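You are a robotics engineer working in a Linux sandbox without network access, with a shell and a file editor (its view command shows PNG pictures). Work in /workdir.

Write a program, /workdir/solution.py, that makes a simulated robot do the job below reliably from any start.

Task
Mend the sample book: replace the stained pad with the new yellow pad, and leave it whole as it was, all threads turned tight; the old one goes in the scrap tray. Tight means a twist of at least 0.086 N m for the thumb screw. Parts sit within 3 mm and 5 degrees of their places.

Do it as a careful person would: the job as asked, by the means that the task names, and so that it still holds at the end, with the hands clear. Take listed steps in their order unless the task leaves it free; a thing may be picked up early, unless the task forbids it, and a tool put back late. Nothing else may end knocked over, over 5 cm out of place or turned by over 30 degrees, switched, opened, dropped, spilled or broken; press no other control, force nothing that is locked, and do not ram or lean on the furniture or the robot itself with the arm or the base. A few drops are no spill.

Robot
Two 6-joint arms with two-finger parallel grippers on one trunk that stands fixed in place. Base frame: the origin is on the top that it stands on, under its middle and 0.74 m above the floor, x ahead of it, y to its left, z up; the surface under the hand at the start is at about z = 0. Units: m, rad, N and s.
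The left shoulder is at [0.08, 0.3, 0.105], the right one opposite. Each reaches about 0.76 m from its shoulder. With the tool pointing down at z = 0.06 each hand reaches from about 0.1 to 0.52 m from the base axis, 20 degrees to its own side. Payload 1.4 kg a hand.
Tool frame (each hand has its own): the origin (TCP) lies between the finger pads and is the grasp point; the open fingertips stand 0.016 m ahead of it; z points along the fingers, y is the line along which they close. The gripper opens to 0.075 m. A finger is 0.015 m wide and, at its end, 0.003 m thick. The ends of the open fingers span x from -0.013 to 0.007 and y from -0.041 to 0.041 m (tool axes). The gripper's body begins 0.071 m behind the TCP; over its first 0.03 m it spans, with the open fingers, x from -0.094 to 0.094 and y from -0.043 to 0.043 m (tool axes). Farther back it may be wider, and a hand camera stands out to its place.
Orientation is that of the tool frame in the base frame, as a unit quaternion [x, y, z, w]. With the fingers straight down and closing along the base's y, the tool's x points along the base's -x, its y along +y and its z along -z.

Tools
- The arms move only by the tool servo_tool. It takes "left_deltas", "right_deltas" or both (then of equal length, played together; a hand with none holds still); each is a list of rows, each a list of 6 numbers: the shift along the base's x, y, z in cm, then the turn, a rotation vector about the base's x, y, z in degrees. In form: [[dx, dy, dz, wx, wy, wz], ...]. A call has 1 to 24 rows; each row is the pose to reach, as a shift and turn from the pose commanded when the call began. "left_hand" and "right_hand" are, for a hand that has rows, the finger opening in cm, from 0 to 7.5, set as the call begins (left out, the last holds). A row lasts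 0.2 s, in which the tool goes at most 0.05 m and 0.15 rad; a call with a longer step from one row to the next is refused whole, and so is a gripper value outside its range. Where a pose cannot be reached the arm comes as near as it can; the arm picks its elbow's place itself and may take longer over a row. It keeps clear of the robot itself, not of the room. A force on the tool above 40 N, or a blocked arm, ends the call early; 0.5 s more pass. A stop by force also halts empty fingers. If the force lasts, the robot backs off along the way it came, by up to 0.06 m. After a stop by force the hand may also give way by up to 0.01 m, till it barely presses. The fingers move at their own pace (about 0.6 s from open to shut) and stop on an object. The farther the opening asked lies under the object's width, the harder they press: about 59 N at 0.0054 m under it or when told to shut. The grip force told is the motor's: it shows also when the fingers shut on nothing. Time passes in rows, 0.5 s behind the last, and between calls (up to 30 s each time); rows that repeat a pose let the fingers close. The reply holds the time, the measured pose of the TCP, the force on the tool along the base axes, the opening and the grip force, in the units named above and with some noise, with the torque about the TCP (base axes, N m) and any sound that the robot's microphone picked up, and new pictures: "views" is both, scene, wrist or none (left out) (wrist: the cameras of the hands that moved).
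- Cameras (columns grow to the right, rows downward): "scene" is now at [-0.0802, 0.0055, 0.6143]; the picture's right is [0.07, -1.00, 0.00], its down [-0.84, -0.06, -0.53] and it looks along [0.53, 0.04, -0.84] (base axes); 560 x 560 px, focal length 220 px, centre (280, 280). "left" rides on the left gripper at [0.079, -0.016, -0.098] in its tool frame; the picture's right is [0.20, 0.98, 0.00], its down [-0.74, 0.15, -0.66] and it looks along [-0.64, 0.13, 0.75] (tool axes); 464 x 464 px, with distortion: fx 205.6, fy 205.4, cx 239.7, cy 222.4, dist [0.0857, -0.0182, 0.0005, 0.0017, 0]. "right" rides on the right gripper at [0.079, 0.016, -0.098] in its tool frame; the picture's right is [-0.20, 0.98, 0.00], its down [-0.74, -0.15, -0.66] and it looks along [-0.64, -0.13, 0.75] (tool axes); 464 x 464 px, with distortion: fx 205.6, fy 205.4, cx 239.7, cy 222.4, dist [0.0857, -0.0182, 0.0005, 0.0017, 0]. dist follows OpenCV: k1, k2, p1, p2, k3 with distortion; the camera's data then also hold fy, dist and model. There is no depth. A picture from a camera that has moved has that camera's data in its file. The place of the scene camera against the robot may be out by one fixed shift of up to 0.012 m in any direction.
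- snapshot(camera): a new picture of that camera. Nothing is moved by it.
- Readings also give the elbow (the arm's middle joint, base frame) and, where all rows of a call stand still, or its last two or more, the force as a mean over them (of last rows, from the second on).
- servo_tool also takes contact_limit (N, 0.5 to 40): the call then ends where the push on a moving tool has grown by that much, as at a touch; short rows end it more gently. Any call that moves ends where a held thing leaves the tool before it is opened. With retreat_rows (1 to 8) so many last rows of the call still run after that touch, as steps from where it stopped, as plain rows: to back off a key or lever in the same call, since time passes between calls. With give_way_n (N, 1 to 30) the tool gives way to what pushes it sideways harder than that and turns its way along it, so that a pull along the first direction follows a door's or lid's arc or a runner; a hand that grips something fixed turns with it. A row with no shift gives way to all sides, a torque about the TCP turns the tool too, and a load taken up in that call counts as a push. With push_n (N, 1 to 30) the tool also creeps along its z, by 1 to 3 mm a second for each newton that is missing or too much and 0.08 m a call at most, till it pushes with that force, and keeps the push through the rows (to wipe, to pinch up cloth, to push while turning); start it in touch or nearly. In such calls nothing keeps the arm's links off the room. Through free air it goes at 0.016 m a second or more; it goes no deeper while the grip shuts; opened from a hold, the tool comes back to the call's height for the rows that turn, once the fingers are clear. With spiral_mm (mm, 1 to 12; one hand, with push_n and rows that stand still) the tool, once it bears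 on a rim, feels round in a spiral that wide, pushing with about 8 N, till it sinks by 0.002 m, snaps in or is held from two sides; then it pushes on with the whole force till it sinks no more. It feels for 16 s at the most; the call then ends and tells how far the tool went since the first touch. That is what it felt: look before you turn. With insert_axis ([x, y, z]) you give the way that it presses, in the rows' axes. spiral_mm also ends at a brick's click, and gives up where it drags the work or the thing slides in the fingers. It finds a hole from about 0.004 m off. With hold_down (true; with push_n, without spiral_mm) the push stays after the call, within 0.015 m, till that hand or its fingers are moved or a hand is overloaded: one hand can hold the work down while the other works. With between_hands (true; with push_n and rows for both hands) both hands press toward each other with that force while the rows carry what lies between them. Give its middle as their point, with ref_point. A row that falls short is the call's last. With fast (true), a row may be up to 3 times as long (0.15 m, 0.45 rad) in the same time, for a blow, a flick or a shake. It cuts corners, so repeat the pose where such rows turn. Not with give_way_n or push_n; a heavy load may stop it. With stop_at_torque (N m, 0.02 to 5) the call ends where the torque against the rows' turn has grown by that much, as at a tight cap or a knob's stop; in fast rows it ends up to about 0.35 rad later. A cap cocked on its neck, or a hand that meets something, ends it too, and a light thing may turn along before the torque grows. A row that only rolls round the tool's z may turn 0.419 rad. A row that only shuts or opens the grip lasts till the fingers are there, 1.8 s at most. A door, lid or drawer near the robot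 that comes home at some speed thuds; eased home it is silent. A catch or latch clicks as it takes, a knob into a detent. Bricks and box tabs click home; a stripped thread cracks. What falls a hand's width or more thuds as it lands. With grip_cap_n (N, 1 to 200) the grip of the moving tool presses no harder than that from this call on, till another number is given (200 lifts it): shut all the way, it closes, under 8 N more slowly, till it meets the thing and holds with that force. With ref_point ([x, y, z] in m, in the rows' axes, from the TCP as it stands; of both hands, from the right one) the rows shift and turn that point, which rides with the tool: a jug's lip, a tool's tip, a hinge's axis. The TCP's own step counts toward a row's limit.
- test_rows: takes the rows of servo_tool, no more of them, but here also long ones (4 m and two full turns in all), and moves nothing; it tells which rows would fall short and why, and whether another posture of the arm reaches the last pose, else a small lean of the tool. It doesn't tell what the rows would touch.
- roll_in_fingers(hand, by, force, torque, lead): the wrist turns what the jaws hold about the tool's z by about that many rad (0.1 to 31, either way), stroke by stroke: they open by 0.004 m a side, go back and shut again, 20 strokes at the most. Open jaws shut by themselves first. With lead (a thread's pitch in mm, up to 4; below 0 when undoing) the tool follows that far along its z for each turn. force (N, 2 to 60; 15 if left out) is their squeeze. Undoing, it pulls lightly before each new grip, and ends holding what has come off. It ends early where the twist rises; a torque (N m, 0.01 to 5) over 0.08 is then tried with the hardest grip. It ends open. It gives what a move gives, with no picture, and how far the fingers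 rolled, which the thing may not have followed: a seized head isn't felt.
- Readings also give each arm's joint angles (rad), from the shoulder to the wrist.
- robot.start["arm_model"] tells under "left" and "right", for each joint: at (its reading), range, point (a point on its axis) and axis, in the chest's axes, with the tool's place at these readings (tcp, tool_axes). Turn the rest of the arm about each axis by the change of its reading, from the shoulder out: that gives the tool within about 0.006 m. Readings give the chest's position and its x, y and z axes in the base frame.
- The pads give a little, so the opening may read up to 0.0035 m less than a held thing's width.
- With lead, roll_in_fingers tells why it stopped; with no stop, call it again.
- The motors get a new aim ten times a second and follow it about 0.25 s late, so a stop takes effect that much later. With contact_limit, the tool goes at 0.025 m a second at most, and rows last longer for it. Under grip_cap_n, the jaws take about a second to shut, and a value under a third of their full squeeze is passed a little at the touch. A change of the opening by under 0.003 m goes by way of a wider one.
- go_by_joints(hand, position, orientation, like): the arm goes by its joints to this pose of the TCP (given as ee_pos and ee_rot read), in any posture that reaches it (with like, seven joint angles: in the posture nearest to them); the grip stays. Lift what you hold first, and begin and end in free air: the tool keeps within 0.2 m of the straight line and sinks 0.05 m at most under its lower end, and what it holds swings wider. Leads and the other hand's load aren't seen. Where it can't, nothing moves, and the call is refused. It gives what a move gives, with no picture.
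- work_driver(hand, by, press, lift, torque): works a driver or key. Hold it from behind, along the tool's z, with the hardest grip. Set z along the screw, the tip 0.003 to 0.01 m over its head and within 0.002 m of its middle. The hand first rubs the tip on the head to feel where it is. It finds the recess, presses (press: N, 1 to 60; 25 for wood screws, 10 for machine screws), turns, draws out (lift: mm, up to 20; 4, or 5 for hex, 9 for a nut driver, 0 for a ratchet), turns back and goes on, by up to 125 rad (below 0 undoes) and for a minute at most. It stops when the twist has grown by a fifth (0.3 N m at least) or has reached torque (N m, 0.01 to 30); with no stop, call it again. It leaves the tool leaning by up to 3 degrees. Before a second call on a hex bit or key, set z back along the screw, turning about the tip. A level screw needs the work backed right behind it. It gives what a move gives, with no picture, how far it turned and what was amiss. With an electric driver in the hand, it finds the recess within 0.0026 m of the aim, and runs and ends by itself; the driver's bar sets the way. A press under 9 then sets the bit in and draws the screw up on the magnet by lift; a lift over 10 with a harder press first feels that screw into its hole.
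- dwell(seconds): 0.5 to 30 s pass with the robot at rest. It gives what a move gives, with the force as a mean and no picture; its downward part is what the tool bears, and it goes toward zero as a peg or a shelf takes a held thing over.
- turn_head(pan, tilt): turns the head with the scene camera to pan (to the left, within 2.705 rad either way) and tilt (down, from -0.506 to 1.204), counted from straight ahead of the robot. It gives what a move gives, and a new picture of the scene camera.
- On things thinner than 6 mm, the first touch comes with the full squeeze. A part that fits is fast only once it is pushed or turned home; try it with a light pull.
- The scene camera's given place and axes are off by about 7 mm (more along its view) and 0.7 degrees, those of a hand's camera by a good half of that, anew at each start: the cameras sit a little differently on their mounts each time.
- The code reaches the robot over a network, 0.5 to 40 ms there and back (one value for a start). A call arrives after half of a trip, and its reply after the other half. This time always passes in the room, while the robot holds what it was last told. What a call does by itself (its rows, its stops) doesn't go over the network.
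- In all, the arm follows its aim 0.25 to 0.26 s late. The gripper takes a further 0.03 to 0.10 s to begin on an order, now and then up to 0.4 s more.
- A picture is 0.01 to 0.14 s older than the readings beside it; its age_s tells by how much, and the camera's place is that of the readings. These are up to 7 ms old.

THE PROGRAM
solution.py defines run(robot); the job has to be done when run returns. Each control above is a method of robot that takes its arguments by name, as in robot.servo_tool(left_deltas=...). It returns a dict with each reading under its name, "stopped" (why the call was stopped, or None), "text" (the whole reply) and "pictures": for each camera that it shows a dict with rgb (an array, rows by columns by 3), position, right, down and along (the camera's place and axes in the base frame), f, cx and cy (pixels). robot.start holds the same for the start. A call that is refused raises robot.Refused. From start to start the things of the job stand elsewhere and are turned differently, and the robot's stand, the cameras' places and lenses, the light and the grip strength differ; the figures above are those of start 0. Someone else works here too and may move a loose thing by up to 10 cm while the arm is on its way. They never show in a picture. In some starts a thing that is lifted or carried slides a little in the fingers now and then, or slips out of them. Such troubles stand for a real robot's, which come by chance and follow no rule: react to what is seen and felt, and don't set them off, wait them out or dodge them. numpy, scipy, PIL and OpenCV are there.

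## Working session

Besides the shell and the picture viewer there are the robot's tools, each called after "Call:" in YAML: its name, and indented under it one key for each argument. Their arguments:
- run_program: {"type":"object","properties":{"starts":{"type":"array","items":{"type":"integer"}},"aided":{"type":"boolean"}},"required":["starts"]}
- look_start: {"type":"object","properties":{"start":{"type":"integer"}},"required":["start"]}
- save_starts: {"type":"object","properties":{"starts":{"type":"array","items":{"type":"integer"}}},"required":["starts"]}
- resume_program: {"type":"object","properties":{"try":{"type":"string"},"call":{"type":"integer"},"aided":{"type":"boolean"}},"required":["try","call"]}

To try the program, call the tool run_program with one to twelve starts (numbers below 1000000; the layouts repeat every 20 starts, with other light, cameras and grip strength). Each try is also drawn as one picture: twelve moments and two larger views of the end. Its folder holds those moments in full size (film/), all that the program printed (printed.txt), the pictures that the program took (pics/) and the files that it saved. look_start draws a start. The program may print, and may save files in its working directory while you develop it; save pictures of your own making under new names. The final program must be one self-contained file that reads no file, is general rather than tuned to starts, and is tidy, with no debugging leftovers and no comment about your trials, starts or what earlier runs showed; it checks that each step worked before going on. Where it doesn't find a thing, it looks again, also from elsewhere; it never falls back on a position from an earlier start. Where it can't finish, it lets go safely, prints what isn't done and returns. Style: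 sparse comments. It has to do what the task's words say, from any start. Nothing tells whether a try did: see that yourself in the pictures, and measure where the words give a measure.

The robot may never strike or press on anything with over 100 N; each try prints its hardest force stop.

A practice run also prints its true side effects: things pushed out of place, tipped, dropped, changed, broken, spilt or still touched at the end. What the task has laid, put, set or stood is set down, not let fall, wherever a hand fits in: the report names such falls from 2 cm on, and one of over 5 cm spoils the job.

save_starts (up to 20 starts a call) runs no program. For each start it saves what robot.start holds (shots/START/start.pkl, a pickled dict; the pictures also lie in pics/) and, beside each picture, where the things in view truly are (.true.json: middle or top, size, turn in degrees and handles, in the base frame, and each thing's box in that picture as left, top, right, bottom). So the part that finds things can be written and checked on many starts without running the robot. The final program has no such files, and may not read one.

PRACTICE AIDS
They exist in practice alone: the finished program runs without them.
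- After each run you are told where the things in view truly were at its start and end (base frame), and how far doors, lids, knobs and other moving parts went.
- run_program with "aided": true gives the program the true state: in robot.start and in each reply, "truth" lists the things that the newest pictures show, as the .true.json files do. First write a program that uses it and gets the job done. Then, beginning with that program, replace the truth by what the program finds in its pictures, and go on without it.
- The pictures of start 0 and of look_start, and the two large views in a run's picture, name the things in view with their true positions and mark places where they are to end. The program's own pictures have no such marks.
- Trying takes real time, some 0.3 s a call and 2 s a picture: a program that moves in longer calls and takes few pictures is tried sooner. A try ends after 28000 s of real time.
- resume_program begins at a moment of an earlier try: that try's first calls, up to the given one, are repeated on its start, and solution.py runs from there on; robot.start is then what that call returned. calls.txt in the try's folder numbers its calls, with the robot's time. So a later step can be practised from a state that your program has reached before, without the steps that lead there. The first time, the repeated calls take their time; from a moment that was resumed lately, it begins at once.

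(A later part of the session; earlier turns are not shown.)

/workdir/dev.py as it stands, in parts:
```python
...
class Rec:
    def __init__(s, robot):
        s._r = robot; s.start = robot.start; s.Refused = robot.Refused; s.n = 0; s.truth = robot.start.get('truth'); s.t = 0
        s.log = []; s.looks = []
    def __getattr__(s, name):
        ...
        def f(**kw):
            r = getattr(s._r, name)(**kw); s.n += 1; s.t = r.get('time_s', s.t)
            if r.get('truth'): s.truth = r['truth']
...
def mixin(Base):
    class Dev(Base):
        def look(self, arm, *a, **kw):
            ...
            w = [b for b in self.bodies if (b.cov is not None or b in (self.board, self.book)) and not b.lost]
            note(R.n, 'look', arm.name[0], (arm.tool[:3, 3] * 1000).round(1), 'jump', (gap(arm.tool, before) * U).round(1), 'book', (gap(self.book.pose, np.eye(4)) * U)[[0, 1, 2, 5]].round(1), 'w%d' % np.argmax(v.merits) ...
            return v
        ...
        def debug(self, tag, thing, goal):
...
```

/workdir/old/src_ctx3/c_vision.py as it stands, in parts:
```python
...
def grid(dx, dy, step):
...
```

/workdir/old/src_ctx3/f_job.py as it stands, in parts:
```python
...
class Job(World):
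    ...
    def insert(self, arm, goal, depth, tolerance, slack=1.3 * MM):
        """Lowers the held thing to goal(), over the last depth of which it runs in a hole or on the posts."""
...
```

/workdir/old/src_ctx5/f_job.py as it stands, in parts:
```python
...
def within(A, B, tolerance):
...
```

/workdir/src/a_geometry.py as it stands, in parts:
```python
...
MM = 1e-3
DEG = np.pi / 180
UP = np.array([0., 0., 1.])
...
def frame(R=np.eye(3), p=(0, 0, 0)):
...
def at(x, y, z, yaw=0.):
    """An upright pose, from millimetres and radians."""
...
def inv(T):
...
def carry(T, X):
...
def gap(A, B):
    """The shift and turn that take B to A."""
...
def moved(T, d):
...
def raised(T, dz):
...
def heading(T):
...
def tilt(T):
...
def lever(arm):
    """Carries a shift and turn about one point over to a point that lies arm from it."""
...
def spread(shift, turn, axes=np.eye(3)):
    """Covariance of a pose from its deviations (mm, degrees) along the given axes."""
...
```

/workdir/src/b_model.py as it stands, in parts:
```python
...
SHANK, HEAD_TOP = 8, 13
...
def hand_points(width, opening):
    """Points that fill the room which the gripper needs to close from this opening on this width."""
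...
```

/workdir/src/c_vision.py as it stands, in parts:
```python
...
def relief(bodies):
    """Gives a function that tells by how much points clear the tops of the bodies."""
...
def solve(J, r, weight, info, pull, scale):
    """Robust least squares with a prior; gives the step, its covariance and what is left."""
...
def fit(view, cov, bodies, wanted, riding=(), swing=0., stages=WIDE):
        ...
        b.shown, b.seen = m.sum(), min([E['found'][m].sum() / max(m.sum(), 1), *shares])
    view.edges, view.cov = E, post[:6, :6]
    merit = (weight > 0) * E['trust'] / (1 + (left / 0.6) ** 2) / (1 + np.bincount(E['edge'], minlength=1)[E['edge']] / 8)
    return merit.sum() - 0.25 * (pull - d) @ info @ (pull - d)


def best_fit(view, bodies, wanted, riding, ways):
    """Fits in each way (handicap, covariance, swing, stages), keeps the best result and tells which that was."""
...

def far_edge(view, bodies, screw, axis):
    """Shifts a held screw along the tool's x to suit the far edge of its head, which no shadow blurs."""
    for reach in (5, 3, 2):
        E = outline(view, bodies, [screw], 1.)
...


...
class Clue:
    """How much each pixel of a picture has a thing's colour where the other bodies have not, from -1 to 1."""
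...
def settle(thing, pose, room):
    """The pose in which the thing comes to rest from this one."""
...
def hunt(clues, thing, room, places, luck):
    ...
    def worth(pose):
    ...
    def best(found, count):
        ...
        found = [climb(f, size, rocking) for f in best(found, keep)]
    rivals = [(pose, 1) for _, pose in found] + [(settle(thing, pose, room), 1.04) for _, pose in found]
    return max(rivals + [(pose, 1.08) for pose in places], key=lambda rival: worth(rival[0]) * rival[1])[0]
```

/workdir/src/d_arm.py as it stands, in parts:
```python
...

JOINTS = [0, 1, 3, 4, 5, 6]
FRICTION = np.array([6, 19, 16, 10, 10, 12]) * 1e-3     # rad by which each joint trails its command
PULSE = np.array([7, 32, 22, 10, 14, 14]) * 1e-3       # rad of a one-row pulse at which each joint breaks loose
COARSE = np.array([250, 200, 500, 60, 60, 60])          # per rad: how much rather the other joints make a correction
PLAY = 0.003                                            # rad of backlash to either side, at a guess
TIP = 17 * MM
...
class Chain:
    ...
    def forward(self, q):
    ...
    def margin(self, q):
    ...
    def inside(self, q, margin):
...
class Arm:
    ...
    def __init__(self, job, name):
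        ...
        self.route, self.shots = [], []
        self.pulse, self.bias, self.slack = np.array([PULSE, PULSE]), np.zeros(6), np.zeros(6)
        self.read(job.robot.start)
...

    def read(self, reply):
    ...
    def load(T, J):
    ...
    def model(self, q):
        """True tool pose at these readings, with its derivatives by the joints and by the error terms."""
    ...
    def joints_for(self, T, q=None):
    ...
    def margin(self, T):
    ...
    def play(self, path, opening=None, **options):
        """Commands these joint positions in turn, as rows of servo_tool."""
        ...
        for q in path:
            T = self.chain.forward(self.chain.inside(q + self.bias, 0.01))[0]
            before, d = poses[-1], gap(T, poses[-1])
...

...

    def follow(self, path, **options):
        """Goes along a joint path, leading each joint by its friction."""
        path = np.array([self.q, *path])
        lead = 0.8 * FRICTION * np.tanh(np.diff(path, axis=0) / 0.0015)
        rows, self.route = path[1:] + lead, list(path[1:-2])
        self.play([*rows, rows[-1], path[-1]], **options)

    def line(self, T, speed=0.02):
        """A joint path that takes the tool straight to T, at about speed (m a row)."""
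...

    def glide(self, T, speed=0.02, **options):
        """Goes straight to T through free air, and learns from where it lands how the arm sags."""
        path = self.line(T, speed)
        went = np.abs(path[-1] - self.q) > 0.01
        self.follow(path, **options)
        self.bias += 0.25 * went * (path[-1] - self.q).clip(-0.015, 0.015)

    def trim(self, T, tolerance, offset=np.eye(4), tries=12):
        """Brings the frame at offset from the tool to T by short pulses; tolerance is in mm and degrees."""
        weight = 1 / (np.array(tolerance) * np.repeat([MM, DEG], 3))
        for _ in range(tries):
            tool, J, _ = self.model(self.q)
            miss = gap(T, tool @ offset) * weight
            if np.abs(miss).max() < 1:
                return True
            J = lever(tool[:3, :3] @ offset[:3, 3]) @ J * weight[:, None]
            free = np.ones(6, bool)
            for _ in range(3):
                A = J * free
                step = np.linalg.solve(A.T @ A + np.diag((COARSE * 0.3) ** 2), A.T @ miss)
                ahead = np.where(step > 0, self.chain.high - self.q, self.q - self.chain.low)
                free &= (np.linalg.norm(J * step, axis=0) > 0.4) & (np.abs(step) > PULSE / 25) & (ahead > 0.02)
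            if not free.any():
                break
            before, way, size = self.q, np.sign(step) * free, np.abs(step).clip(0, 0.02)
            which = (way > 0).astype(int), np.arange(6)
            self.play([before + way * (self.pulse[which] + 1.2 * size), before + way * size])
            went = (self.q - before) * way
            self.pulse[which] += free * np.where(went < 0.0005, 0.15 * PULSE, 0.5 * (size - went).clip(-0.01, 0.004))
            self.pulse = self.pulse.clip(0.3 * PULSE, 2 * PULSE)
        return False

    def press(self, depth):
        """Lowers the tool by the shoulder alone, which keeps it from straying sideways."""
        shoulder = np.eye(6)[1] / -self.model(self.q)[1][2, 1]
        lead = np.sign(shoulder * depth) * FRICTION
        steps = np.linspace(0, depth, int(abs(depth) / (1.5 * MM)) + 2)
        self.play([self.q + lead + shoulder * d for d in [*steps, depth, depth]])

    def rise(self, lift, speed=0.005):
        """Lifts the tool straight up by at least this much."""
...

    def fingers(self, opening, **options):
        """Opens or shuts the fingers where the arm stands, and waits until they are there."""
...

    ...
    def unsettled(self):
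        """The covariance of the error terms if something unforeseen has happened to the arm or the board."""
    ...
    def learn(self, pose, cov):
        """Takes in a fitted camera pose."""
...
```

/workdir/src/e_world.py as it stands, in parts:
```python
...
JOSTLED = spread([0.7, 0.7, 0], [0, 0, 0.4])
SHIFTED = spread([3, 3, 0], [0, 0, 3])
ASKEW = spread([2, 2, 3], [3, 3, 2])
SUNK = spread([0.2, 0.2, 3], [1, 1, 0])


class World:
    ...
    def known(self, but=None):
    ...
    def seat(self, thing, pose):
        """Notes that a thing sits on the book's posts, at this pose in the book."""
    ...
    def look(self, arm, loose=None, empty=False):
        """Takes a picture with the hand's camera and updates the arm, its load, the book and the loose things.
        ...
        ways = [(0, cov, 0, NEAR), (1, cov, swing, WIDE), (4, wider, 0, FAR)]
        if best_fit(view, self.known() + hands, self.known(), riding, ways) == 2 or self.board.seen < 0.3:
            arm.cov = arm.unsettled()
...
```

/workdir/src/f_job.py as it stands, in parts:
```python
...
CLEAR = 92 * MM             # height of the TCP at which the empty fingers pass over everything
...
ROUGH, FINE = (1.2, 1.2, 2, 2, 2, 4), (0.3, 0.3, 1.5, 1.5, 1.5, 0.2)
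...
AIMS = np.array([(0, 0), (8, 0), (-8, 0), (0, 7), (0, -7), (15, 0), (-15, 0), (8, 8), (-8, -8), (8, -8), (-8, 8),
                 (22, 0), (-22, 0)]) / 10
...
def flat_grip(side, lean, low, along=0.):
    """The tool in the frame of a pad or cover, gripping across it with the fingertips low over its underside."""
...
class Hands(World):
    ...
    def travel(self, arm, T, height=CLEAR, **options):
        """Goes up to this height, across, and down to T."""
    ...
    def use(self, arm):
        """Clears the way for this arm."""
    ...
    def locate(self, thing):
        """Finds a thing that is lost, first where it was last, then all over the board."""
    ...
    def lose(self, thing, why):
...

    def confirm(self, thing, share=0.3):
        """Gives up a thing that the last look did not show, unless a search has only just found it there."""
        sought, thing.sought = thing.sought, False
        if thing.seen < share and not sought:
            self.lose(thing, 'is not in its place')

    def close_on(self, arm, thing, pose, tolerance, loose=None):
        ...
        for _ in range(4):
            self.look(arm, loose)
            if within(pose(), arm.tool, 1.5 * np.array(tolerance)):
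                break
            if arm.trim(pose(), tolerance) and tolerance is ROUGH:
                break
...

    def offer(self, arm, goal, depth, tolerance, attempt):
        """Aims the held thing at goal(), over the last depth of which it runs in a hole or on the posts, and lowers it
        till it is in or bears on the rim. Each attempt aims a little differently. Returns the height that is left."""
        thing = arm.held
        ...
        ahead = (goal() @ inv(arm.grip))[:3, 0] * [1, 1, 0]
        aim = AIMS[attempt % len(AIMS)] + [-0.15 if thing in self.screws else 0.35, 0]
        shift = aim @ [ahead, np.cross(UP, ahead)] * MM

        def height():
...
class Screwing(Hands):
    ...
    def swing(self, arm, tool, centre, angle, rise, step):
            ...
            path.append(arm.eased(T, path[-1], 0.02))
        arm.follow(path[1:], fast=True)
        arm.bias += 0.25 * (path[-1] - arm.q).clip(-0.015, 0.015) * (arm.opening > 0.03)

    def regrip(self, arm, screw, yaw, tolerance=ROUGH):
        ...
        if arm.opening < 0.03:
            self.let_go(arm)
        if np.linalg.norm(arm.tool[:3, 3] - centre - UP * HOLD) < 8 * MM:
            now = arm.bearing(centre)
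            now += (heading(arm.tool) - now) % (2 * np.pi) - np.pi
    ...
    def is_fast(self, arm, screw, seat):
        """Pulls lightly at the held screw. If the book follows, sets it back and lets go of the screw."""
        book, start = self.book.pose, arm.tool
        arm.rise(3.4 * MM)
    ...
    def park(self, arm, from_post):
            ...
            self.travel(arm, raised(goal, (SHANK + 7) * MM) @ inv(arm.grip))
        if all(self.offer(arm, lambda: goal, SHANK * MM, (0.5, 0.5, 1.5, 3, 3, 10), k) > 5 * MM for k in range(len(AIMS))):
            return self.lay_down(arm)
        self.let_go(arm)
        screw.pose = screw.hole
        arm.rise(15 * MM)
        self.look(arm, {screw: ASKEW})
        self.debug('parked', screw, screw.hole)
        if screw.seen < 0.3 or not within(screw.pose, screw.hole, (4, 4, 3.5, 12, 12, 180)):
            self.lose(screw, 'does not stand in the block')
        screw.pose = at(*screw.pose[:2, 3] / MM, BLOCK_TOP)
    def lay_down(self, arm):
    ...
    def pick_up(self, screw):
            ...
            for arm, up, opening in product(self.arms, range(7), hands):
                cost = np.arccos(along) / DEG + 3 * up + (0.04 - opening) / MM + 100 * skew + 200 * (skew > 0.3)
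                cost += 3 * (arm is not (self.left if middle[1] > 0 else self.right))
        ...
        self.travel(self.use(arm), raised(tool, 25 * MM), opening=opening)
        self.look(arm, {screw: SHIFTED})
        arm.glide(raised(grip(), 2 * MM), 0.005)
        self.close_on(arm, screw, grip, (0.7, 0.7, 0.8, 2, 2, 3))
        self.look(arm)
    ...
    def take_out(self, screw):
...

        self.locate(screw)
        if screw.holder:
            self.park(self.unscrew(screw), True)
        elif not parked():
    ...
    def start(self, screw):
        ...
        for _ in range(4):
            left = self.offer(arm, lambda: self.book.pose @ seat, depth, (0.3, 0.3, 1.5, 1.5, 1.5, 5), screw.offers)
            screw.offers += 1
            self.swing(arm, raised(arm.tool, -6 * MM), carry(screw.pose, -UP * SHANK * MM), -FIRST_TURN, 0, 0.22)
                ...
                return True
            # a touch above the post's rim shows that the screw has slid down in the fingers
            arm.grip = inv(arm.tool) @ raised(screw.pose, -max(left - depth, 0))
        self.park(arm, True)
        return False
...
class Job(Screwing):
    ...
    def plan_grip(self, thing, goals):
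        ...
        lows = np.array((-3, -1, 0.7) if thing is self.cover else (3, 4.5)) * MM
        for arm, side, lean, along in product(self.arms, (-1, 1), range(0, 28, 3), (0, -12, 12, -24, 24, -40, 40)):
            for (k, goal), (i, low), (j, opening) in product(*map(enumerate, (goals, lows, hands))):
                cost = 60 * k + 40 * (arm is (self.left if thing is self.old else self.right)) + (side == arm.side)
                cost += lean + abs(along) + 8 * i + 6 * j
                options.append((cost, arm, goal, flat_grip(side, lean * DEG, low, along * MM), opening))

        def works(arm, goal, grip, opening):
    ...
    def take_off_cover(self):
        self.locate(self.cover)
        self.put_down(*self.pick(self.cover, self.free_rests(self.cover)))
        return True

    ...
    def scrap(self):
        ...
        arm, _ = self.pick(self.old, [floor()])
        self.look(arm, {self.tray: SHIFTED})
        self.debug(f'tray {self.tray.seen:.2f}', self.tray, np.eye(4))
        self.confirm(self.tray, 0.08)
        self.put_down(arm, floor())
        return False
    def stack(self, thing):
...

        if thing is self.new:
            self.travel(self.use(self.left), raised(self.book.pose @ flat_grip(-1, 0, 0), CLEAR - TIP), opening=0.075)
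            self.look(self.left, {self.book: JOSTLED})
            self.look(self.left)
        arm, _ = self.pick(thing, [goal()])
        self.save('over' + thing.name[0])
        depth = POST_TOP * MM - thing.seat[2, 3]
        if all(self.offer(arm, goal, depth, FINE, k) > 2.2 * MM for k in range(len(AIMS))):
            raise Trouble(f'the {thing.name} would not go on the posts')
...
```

```bash
cd /workdir; python - <<'E'
import re
def sub(path, old, new, count=1):
    s=open(path).read(); assert s.count(old)>=1, (path, old[:60]); assert count!=1 or s.count(old)==1, ('multi', old[:60]); open(path,'w').write(s.replace(old,new))
A='src/d_arm.py'
sub(A,'''FRICTION = np.array([6, 19, 16, 10, 10, 12]) * 1e-3     # rad by which each joint trails its command
PULSE = np.array([7, 32, 22, 10, 14, 14]) * 1e-3       # rad of a one-row pulse at which each joint breaks loose
''','''FRICTION = np.array([7, 19, 17, 13, 15, 13]) * 1e-3     # rad by which each joint trails its command
DROOP = np.array([0, 3, 3.5, 0, 0, 0]) * 1e-3           # rad by which it rests below its command
PULSE = np.array([9, 35, 23, 14, 17, 16]) * 1e-3        # rad of a one-row pulse at which it breaks loose
''')
sub(A,"self.pulse, self.bias, self.slack = np.array([PULSE, PULSE]), np.zeros(6), np.zeros(6)","self.pulse, self.slack = np.array([PULSE, PULSE]), np.zeros(6)")
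sub(A,"self.chain.inside(q + self.bias, 0.01)","self.chain.inside(q - DROOP, 0.01)")
sub(A,'''    def follow(self, path, **options):
        """Goes along a joint path, leading each joint by its friction."""
        path = np.array([self.q, *path])
        lead = 0.8 * FRICTION * np.tanh(np.diff(path, axis=0) / 0.0015)
''','''    def reach(self, q):
        """How far the tool sinks for each rad of the shoulder."""
        return -self.chain.forward(q)[1][2, 1]

    def drag(self, q):
        """Each joint's friction as a share of its usual value; the shoulder's grows with its load."""
        return np.r_[1, np.clip(self.reach(q) / 0.35, 0.6, 1.25), np.ones(4)]

    def follow(self, path, **options):
        """Goes along a joint path, leading each joint by its friction."""
        path = np.array([self.q, *path])
        lead = 0.9 * FRICTION * self.drag(path[-1]) * np.tanh(np.diff(path, axis=0) / 0.0015)
''')
s=open(A).read()
a=s.index("    def glide("); b=s.index("    def fingers(")
s=s[:a]+'''    def glide(self, T, speed=0.02, **options):
        self.follow(self.line(T, speed), **options)

    def nudge(self, step):
        """Makes a small step of the joints by a short pulse, and learns how strong a pulse each needs."""
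        before, way, size, drag = self.q, np.sign(step), np.abs(step).clip(0, 0.02), self.drag(self.q)
        which = (way > 0).astype(int), np.arange(6)
        self.play([before + way * (drag * self.pulse[which] + 1.2 * size), before + way * size])
        went = (self.q - before) * way
        self.pulse[which] += way ** 2 * np.where(went < 0.0005, 0.15 * PULSE, 0.5 * (size - went).clip(-0.01, 0.004))
        self.pulse = self.pulse.clip(0.3 * PULSE, 2.2 * PULSE)

    def trim(self, T, tolerance, offset=np.eye(4), tries=12):
        """Nudges the frame at offset from the tool to T; tolerance is in mm and degrees."""
        weight = 1 / (np.array(tolerance) * np.repeat([MM, DEG], 3))
        for _ in range(tries):
            tool, J, _ = self.model(self.q)
            miss = gap(T, tool @ offset) * weight
            if np.abs(miss).max() < 1:
                return True
            J = lever(tool[:3, :3] @ offset[:3, 3]) @ J * weight[:, None]
            free = np.ones(6, bool)
            for _ in range(3):
                A = J * free
                step = np.linalg.solve(A.T @ A + np.diag(COARSE ** 2), A.T @ miss)
                ahead = np.where(step > 0, self.chain.high - self.q, self.q - self.chain.low)
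                free &= (np.linalg.norm(J * step, axis=0) > 0.4) & (np.abs(step) > PULSE / 28) & (ahead > 0.02)
            if not free.any():
                break
            self.nudge(step * free)
        return False

    def press(self, depth):
        """Lowers the tool by the shoulder alone, which keeps it from straying sideways, and keeps the push."""
        lead = 1.6 * FRICTION * self.drag(self.q) * SHOULDER
        steps = np.linspace(0, depth, int(abs(depth) / (1.5 * MM)) + 2) / self.reach(self.q)
        self.play([self.q + lead + SHOULDER * step for step in [*steps, steps[-1], steps[-1]]])

    def rise(self, lift, speed=0.005, slack=MM):
        """Lifts the tool straight up by this much, or by at most slack less."""
        goal = raised(self.tool, lift)
        if lift > 5 * MM:
            self.glide(goal, speed)
        for _ in range(10):
            short = goal[2, 3] - self.tool[2, 3]
            if short > slack:
                self.nudge(-SHOULDER * short / self.reach(self.q))

'''+s[b:]
open(A,'w').write(s)
sub(A,"COARSE = np.array([250, 200, 500, 60, 60, 60])          # per rad: how much rather the other joints make a correction\n","COARSE = np.array([75, 60, 150, 18, 18, 18])            # per rad: how much rather the other joints make a correction\n")
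sub(A,"JOINTS = [0, 1, 3, 4, 5, 6]\n","JOINTS, SHOULDER = [0, 1, 3, 4, 5, 6], np.eye(6)[1]\n")

V='src/c_vision.py'
sub(V,"    view.edges, view.cov = E, post[:6, :6]\n","""    fixed = ~np.array([b in riding for b in wanted])[E['body']]
    view.seen = max(E['found'][m].sum() / (m.sum() + 5) for m in (fixed, E['body'] == 0))
    view.edges, view.cov = E, post[:6, :6]
""")
sub(V,'''def far_edge(view, bodies, screw, axis):
    """Shifts a held screw along the tool's x to suit the far edge of its head, which no shadow blurs."""
''','''def far_edge(view, bodies, screw, axis):
    """Shifts a held screw along the axis to suit the far edge of its head, which no shadow blurs."""
''')
sub(V,'''    rivals = [(pose, 1) for _, pose in found] + [(settle(thing, pose, room), 1.04) for _, pose in found]
    return max(rivals + [(pose, 1.08) for pose in places], key=lambda rival: worth(rival[0]) * rival[1])[0]
''','''    rivals = [(worth(pose), pose) for _, pose in found]
    rivals += [(1.04 * worth(pose), pose) for pose in (settle(thing, pose, room) for _, pose in found)]
    rivals += [(1.06 * worth(frame(p=shift) @ pose), pose) for pose in places for shift in grid(2, 2, 1)]
    return best(rivals, 1)[0][1]
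''')

W='src/e_world.py'
s=open(W).read()
a=s.index("        if best_fit(view")
s=s[:a]+'''        poses, guess = [body.pose for body in self.bodies], view.pose
        if best_fit(view, self.known() + hands, self.known(), riding, ways) == 2 or view.seen < TRUSTED:
            arm.cov = arm.unsettled()
        view.hands = hands
        if view.seen < TRUSTED:
            view.pose, hand.pose = guess, arm.tool
            for body, pose in zip(self.bodies, poses):
                body.pose, body.seen = pose, 0.
            return view
        arm.learn(view.pose, view.cov)
        if arm.held in self.screws and tilt(arm.held.pose) < 20 * DEG:
            back = np.cross(hand.pose[:3, 1], -UP)
            far_edge(view, self.known() + hands, arm.held, back / np.linalg.norm(back))
        if arm.held:
            arm.grip = arm.mount @ inv(view.pose) @ arm.held.pose
        self.jostled = False
        return view
'''
s=s.replace("SUNK = spread([0.2, 0.2, 3], [1, 1, 0])\n","SUNK = spread([0.2, 0.2, 3], [1, 1, 0])\nTRUSTED = 0.4               # share of the expected edges that a picture must show for its fit to count\n")
open(W,'w').write(s)

J='src/f_job.py'
sub(J,'''    def confirm(self, thing, share=0.3):
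        """Gives up a thing that the last look did not show, unless a search has only just found it there."""
        sought, thing.sought = thing.sought, False
        if thing.seen < share and not sought:
            self.lose(thing, 'is not in its place')
''','''    def shows(self, view, thing):
        """Whether the look has found the thing, by its edges or, since a screw's are faint, by its colour."""
        if thing not in self.screws:
            return thing.seen > (0.08 if thing is self.tray else 0.3)
        evidence = Clue(view, self.known(thing) + view.hands, thing).evidence(thing.pose)
        self.debug(f'shows {thing.seen:.2f} {evidence.sum():.0f}/{np.count_nonzero(evidence)}', thing, thing.pose)
        return thing.seen > 0.3 or evidence.sum() > max(0.5 * np.count_nonzero(evidence), 60)

    def confirm(self, view, thing):
        """Gives up a thing that the look did not show, unless a search has only just found it there."""
        sought, thing.sought = thing.sought, False
        if not sought and not self.shows(view, thing):
            self.lose(thing, 'is not in its place')

    def mind_book(self):
        """Looks at the book from above and, if it has ridden up on its brackets, slides it back between them."""
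        arm, book, grip = self.use(self.left), self.book, flat_grip(-1, 0, 27 * MM)
        for _ in range(6):
            self.travel(arm, frame(grip[:3, :3], UP * CLEAR), opening=0.075)
            self.look(arm, {book: ASKEW})
            self.debug('book', book, np.eye(4))
            if within(book.pose, np.eye(4), (3, 3, 1.9, 9, 9, 1.3)):
                break
            self.look(arm, {book: ASKEW})
            if relief(self.known())(book.pose @ grip, hand_points(68 * MM, 0.075)).min() < 0:
                break
            arm.glide(book.pose @ grip, 0.006)
            self.look(arm, {book: ASKEW})
            arm.trim(book.pose @ grip, ROUGH)
            arm.fingers(0, grip_cap_n=self.squeeze)
            self.look(arm, {book: ASKEW})
            self.debug('book gripped', book, np.eye(4))
            # a little past its place, for the posts have play in the pads
            past = moved(np.eye(4), gap(book.pose, np.eye(4)) * [-0.4, -0.4, 0, 0, 0, -0.4]) @ inv(book.pose) @ arm.tool
            arm.glide(past, 0.001)
            arm.trim(past, (0.8, 0.8, 5, 3, 3, 0.5), tries=6)
            arm.press(2 * MM)
            self.let_go(arm)
            book.pose = np.eye(4)
        book.pose, self.jostled = at(*book.pose[:2, 3] / MM, 0, heading(book.pose)), True
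        self.look(arm)
''')
sub(J,'''    def offer(self, arm, goal, depth, tolerance, attempt):
        """Aims the held thing at goal(), over the last depth of which it runs in a hole or on the posts, and lowers it
        till it is in or bears on the rim. Each attempt aims a little differently. Returns the height that is left."""''','''    def offer(self, arm, goal, depth, tolerance, aim):
        """Brings the held thing over goal(), off by aim, and lowers it till it bears on a rim or has run the last
        depth of its way in a hole or on the posts. Returns the height that is left."""''')
sub(J,'''        aim = AIMS[attempt % len(AIMS)] + [-0.15 if thing in self.screws else 0.35, 0]
        shift = aim @ [ahead, np.cross(UP, ahead)] * MM
''','''        shift = (aim + [-0.15 if thing in self.screws else 0.35, 0]) @ [ahead, np.cross(UP, ahead)] * MM
''')
sub(J,'''        arm.follow(path[1:], fast=True)
        arm.bias += 0.25 * (path[-1] - arm.q).clip(-0.015, 0.015) * (arm.opening > 0.03)
''','''        arm.follow(path[1:], fast=True)
''')
s=open(J).read()
a=s.index("        book, start = self.book.pose, arm.tool"); b=s.index("        self.let_go(arm)\n        self.seat(screw, seat)\n        return True")
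s=s[:a]+'''        book, start, pulled = self.book.pose, arm.tool[2, 3], 0
        for pull in (3.6 * MM, 1.5 * MM, 1.5 * MM):
            before = arm.tool[2, 3]
            arm.rise(pull, slack=0.4 * MM)
            pulled += arm.tool[2, 3] - before
            view = self.look(arm, {self.book: ASKEW})
            follows, self.book.pose = carry(self.book.pose, seat[:3, 3])[2] - seat[2, 3], book
            self.debug(f'lifted {pulled * 1000:.1f} {(arm.tool[2, 3] - start) * 1000:.1f} follows {follows * 1000:.1f}', screw, book)
            if view.seen > TRUSTED and pulled > 3.1 * MM and follows < 0.6 * MM:
                return False
            if follows > 1.4 * MM:
                break
        arm.press(arm.tool[2, 3] - start + MM)
'''+s[b:]
open(J,'w').write(s)
sub(J,'''        if all(self.offer(arm, lambda: goal, SHANK * MM, (0.5, 0.5, 1.5, 3, 3, 10), k) > 5 * MM for k in range(len(AIMS))):
            return self.lay_down(arm)
        self.let_go(arm)
        screw.pose = screw.hole
        arm.rise(15 * MM)
        self.look(arm, {screw: ASKEW})
        self.debug('parked', screw, screw.hole)
        if screw.seen < 0.3 or not within(screw.pose, screw.hole, (4, 4, 3.5, 12, 12, 180)):
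''','''        for aim in 1.5 * AIMS[:9]:
            left = self.offer(arm, lambda: goal, SHANK * MM, (0.5, 0.5, 1.5, 3, 3, 10), aim)
            if left < 4 * MM:
                break
            # the touch on the block tells how low the screw hangs in the fingers
            arm.grip = inv(arm.tool) @ raised(screw.pose, 0.7 * (SHANK * MM - left))
        else:
            return self.lay_down(arm)
        self.let_go(arm)
        screw.pose = screw.hole
        arm.rise(15 * MM)
        shown = self.shows(self.look(arm, {screw: ASKEW}), screw)
        self.debug('parked', screw, screw.hole)
        if not shown or not within(screw.pose, screw.hole, (4, 4, 3.5, 12, 12, 180)):
''')
sub(J,"                cost = np.arccos(along) / DEG","                cost = np.arccos(along.clip(-1, 1)) / DEG")
sub(J,'''        self.locate(screw)
        if screw.holder:''','''        self.locate(screw)
        self.mind_book()
        if screw.holder:''')
sub(J,'''        self.look(arm, {screw: SHIFTED})
        self.confirm(screw)
''','''        self.confirm(self.look(arm, {screw: SHIFTED}), screw)
''')
sub(J,'''            left = self.offer(arm, lambda: self.book.pose @ seat, depth, (0.3, 0.3, 1.5, 1.5, 1.5, 5), screw.offers)
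''','''            aim = AIMS[screw.offers % len(AIMS)]
            left = self.offer(arm, lambda: self.book.pose @ seat, depth, (0.3, 0.3, 1.5, 1.5, 1.5, 5), aim)
''')
sub(J,'''            # a touch above the post's rim shows that the screw has slid down in the fingers
            arm.grip = inv(arm.tool) @ raised(screw.pose, -max(left - depth, 0))
''','''            if left > depth + 2 * MM:       # a touch this high shows that the screw has slid down in the fingers
                arm.grip = inv(arm.tool) @ raised(screw.pose, depth - left)
''')
sub(J,'''        self.look(arm, loose)
        self.debug(f'found {thing.seen:.2f}', thing, np.eye(4))
        self.confirm(thing)
''','''        self.confirm(self.look(arm, loose), thing)
        self.debug(f'found {thing.seen:.2f}', thing, np.eye(4))
''')
sub(J,'''        self.look(arm, {self.tray: SHIFTED})
        self.debug(f'tray {self.tray.seen:.2f}', self.tray, np.eye(4))
        self.confirm(self.tray, 0.08)
''','''        self.confirm(self.look(arm, {self.tray: SHIFTED}), self.tray)
        self.debug(f'tray {self.tray.seen:.2f}', self.tray, np.eye(4))
''')
sub(J,'''        if thing is self.new:
            self.travel(self.use(self.left), raised(self.book.pose @ flat_grip(-1, 0, 0), CLEAR - TIP), opening=0.075)
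            self.look(self.left, {self.book: JOSTLED})
            self.look(self.left)
''','''        self.mind_book()
''')
sub(J,"        if all(self.offer(arm, goal, depth, FINE, k) > 2.2 * MM for k in range(len(AIMS))):","        if all(self.offer(arm, goal, depth, FINE, aim) > 2.2 * MM for aim in AIMS[:9]):")
sub(J,'''        self.locate(self.cover)
        self.put_down''','''        self.locate(self.cover)
        self.mind_book()
        self.put_down''')
sub(J,'''            return True
        arm, _ = self.pick(self.old, [floor()])''','''            return True
        self.mind_book()
        arm, _ = self.pick(self.old, [floor()])''')
sub(J,'''        for arm, side, lean, along in product(self.arms, (-1, 1), range(0, 28, 3), (0, -12, 12, -24, 24, -40, 40)):
            for (k, goal), (i, low), (j, opening) in product(*map(enumerate, (goals, lows, hands))):
                cost = 60 * k + 40 * (arm is (self.left if thing is self.old else self.right)) + (side == arm.side)
                cost += lean + abs(along) + 8 * i + 6 * j
                options.append((cost, arm, goal, flat_grip(side, lean * DEG, low, along * MM), opening))
''','''
        def strain(arm, pose, grip):
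            """A nearly straight arm is unsteady, which matters most at the posts."""
            q = arm.joints_for(pose @ grip)
            return 200 if q is None else (80 if np.linalg.norm(pose[:2, 3]) < 0.02 else 25) * max(1.15 - q[2], 0)

        for arm, side, lean, along in product(self.arms, (-1, 1), range(0, 28, 3), (0, -12, 12, -24, 24, -40, 40)):
            grips = [flat_grip(side, lean * DEG, low, along * MM) for low in lows]
            base = lean + abs(along) + (side == arm.side) + 8 * (arm is self.right) + strain(arm, thing.pose, grips[0])
            for k, goal in enumerate(goals if base < 200 else []):
                cost = base + 60 * k + strain(arm, goal, grips[0])
                options += [(cost + 8 * i + 6 * j, arm, goal, grip, opening)
                            for (i, grip), (j, opening) in product(enumerate(grips), enumerate(hands))]
''')
sub('dev.py',"            r = getattr(s._r, name)(**kw); s.n += 1;","            if s.n > s.cap: raise RuntimeError('call cap')\n            r = getattr(s._r, name)(**kw); s.n += 1;")
sub('dev.py',"        s.log = []; s.looks = []","        s.log = []; s.looks = []; s.cap = 1500")
sub('dev.py',"'w%d' % np.argmax(v.merits),","'w%d %.2f' % (np.argmax(v.merits), v.seen),")
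E
cat > tmp/pg.py <<'E'
import sys,time; sys.path.insert(0,'/workdir')
from off import *
for s in (0,3,9,7,11,15):
    w=pickle.load(open(rundir(24,s)+'/state_cover.pkl','rb'))
    out=[]
    def show(thing,goals):
        t=time.time(); arm,goal,grip,op=w.plan_grip(thing,goals)
        q1,q2=arm.joints_for(thing.pose@grip),arm.joints_for(goal@grip)
        out.append(f"{thing.name[:5]} {arm.name[0]} lean {np.degrees(np.arcsin(grip[1,2])):.0f} y {grip[1,3]*1e3:.0f} elb {q1[2]:.2f},{q2[2]:.2f} m {arm.chain.margin(q1):.2f},{arm.chain.margin(q2):.2f} {time.time()-t:.0f}s")
    show(w.old,[raised(w.tray.pose,.004)]); show(w.new,[w.old.pose]); rest=w.cover.pose; show(w.cover,[at(0,0,43)]); w.cover.pose=at(0,0,43); show(w.cover,w.free_rests(w.cover))
    print(s,' | '.join(out))
E
python tmp/pg.py
```

```text
Traceback (most recent call last):
  File "/workdir/tmp/pg.py", line 10, in <module>
    show(w.old,[raised(w.tray.pose,.004)]); show(w.new,[w.old.pose]); rest=w.cover.pose; show(w.cover,[at(0,0,43)]); w.cover.pose=at(0,0,43); show(w.cover,w.free_rests(w.cover))
                                            ~~~~^^^^^^^^^^^^^^^^^^^^
  File "/workdir/tmp/pg.py", line 7, in show
    t=time.time(); arm,goal,grip,op=w.plan_grip(thing,goals)
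                                    ~~~~~~~~~~~^^^^^^^^^^^^^
  File "/workdir/src/f_job.py", line 538, in plan_grip
    return cheapest(options, works) or self.lose(thing, 'lies where the fingers cannot get at it')
                                       ~~~~~~~~~^^^^^^^^^^^^^^^^^^^^^^^^^^^^^^^^^^^^^^^^^^^^^^^^^^
  File "/workdir/src/f_job.py", line 102, in lose
    raise Trouble(f'the {thing.name} {why}')
d_arm.Trouble: the new pad lies where the fingers cannot get at it
```

```bash
cd /workdir; ls; wc -l src/*.py; cat tmp/pg.py; cat stub.py; cat dev.py; cat flow.py
```

```text
__pycache__
dev.py
flow.py
off.py
old
pics
replay.py
runs
shots
solution.py
src
start0
stub.py
tmp
util.py
   97 src/a_geometry.py
  171 src/b_model.py
  406 src/c_vision.py
  276 src/d_arm.py
  126 src/e_world.py
  701 src/f_job.py
 1777 total
import sys,time; sys.path.insert(0,'/workdir')
from off import *
for s in (0,3,9,7,11,15):
    w=pickle.load(open(rundir(24,s)+'/state_cover.pkl','rb'))
    out=[]
    def show(thing,goals):
        t=time.time(); arm,goal,grip,op=w.plan_grip(thing,goals)
        q1,q2=arm.joints_for(thing.pose@grip),arm.joints_for(goal@grip)
        out.append(f"{thing.name[:5]} {arm.name[0]} lean {np.degrees(np.arcsin(grip[1,2])):.0f} y {grip[1,3]*1e3:.0f} elb {q1[2]:.2f},{q2[2]:.2f} m {arm.chain.margin(q1):.2f},{arm.chain.margin(q2):.2f} {time.time()-t:.0f}s")
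    show(w.old,[raised(w.tray.pose,.004)]); show(w.new,[w.old.pose]); rest=w.cover.pose; show(w.cover,[at(0,0,43)]); w.cover.pose=at(0,0,43); show(w.cover,w.free_rests(w.cover))
    print(s,' | '.join(out))
import sys; sys.path.insert(0, '/workdir')
from flow import *
def run(robot):
    w = begin(Job, robot)
    guarded(w, lambda: flow(w))
"""development wrapper: logs calls, fits and checkpoints"""
import sys, os, pickle, time
sys.path.insert(0, '/workdir'); sys.path.insert(0, '/workdir/src')
from util import *
class Rec:
    def __init__(s, robot):
        s._r = robot; s.start = robot.start; s.Refused = robot.Refused; s.n = 0; s.truth = robot.start.get('truth'); s.t = 0
        s.log = []; s.looks = []; s.cap = 1500
    def __getattr__(s, name):
        if name.startswith('_'): raise AttributeError(name)
        def f(**kw):
            if s.n > s.cap: raise RuntimeError('call cap')
            r = getattr(s._r, name)(**kw); s.n += 1; s.t = r.get('time_s', s.t)
            if r.get('truth'): s.truth = r['truth']
            s.log.append((s.n, name, kw, {k: v for k, v in r.items() if k != 'pictures'}))
            return r
        return f
def note(*a):
    with open('notes.txt', 'a') as f: print(*a, file=f)
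def extra(r):
    return [l for l in r['text'].split('\n') if not any(l.startswith(p) for p in ('time_s', 'left_', 'right_', 'chest', 'head pan'))]
def mixin(Base):
    class Dev(Base):
        def look(self, arm, *a, **kw):
            before = arm.tool; pre = [(b.pose, b.holder and b.holder.name) for b in self.bodies]; cam, G = arm.camera(); cc = G @ arm.cov @ G.T
            v = super().look(arm, *a, **kw); R = self.robot
            R.looks.append(dict(n=R.n, arm=arm.name, png=cv2.imencode('.png', v.rgb.astype(np.uint8))[1], f=v.f, centre=v.centre, dist=v.dist, cam0=cam, cov=cc, cam=v.pose, mount=arm.mount, finger_mount=arm.finger_mount, slack=arm.slack, error=arm.error, merits=v.merits,
                                tool=arm.tool, opening=arm.opening, held=arm.held and arm.held.name, pre=pre, post=[(b.name, b.pose, b.cov, b.shown, b.seen) for b in self.bodies],
                                truth=[self.true(b) for b in self.bodies] if self.origin is not None else None))
            os.makedirs('fit', exist_ok=True)
            cv2.imwrite(f'fit/{R.n:04d}.jpg', draw(v)[:680, :, ::-1], [1, 90])
            w = [b for b in self.bodies if (b.cov is not None or b in (self.board, self.book)) and not b.lost]
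            note(R.n, 'look', arm.name[0], (arm.tool[:3, 3] * 1000).round(1), 'jump', (gap(arm.tool, before) * U).round(1), 'book', (gap(self.book.pose, np.eye(4)) * U)[[0, 1, 2, 5]].round(1), 'w%d %.2f' % (np.argmax(v.merits), v.seen), ' '.join('%s:%d/%.2f' % (b.name[:4], b.shown, b.seen) for b in w if b.shown))
            return v
        def true(self, body):
            """true pose numbers in the board frame"""
            T = self.robot.truth or []
            name = {'new pad': 'yellow pad', 'cover': 'titled cover', 'book': 'back cover', 'work board': 'grey work board'}.get(body.name, 'thumb screw' if 'screw' in body.name else body.name)
            c = [t for t in T if t['name'] == name and 'centre' in t]
            if not c: return None
            t = min(c, key=lambda t: np.linalg.norm(np.array(t['centre']) - self.origin - body.pose[:3, 3]))
            return ((np.array(t['centre']) - self.origin) * 1000).round().astype(int).tolist(), t['yaw'] + 90, t['tilt']
        def tell(self, body):
            mid = body.pose @ [0, 0, .0025 if 'screw' in body.name else body.middle[2], 1]
            note(self.robot.n, body.name, 'est', mid[:3] * 1000, (Rotation.from_matrix(body.pose[:3, :3]).as_rotvec() * U[3:]).round(1), 'true', self.true(body))
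        def hunted(self, clues, thing, pose, evidence):
            from off import wire
            if pose is None: return note(self.robot.n, 'HUNT', thing.name, 'nothing')
            keep = thing.pose; thing.pose = pose; scr = 'screw' in thing.name
            mid = (pose @ [0, 0, .0025 if scr else thing.middle[2], 1])[:3] * 1000
            note(self.robot.n, 'HUNT', thing.name, mid, 'tilt %.0f head %.0f' % (np.degrees(np.arccos(pose[2, 2].clip(-1, 1))), np.degrees(np.arctan2(pose[1, 2], pose[0, 2]) if scr else np.arctan2(pose[1, 0], pose[0, 0]))), 'ev %.0f/%d' % (np.sum(evidence), np.count_nonzero(evidence)), 'true', self.true(thing))
            ims = [wire(c.view, [thing], mid, *((30, 6) if scr else (180, 1))) for c in clues]; thing.pose = keep
            cv2.imwrite(f'hunt{self.robot.n:04d}.jpg', np.hstack(ims)[..., ::-1])
        def achieve(self, step, *a):
            import builtins
            def f(*b):
                try: return step(*b)
                except Exception as e: note(self.robot.n, 'TROUBLE', repr(e)[:200]); raise
            return super().achieve(f, *a)
        def debug(self, tag, thing, goal):
            note(self.robot.n, tag, gap(thing.pose, goal) * U, 'true', self.true(thing))
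        def save(self, tag):
            R = self.robot; self.ncalls = R.n; self.robot = None; shots = [a.shots for a in self.arms]
            for a in self.arms: a.shots = []
            cls = self.__class__; self.__class__ = Base
            pickle.dump(self, open(f'state_{tag}.pkl', 'wb'))
            self.__class__ = cls; self.robot = R
            for a, s in zip(self.arms, shots): a.shots = s
            note(R.n, 'CHECKPOINT', tag, 't=%.0f' % R.t)
    return Dev
from scipy.spatial.transform import Rotation
from a_geometry import gap
def begin(Base, robot, state=None):
    R = Rec(robot); Dev = mixin(Base)
    if state:
        w = pickle.load(open(state, 'rb')); w.__class__ = Dev; w.robot = R; R.n = getattr(w, 'ncalls', 190)
    else:
        pickle.dump(R.start, open('start.pkl', 'wb')); w = Dev(R)
        w.origin = np.array([t for t in R.truth if t['name'] == 'back cover'][0]['centre']) * [1, 1, 0] if R.truth else None
    return w
def end(w):
    pickle.dump(w.robot.log, open('log.pkl', 'wb'))
    for k in range(0, len(w.robot.looks), 80): pickle.dump(w.robot.looks[k:k + 80], open('looks%02d.pkl' % (k // 80), 'wb'))
def guarded(w, f):
    import traceback; t0 = time.time()
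    try: f()
    except Exception as e: note(traceback.format_exc()); print('FAILED', repr(e)[:150])
    note('real', round(time.time() - t0), 'sim', w.robot.t); end(w)
def resume(Base, robot, *specs):
    """specs: (run, start, tag); takes the one whose time matches"""
    import re
    def t(s): return [float(l.split('t=')[1]) for l in open(rundir(*s[:2]) + '/notes.txt') if f'CHECKPOINT {s[2]} ' in l][-1]
    s = min(specs, key=lambda s: abs(t(s) - robot.start['time_s']))
    w = begin(Base, robot, rundir(*s[:2]) + f'/state_{s[2]}.pkl'); note('resumed', s)
    return w, s[2]
from dev import *
from f_job import *
TAGS = ['board', 'begunr', 'begun', 'parkedl', 'parkedr', 'cover', 'old', 'stacked', 'covered', 'tightl', 'tightr']
def flow(w, first=None, last=None):
    steps = list(zip(TAGS, w.steps()))
    for n, st in steps[TAGS.index(first) + 1 if first else 0:TAGS.index(last) + 1 if last else None]:
        if not w.achieve(*st[1:]): print('NOT DONE', st[0]); break
        w.save(n)
    if not last: w.finish(); note(w.robot.n, 'finished')
```

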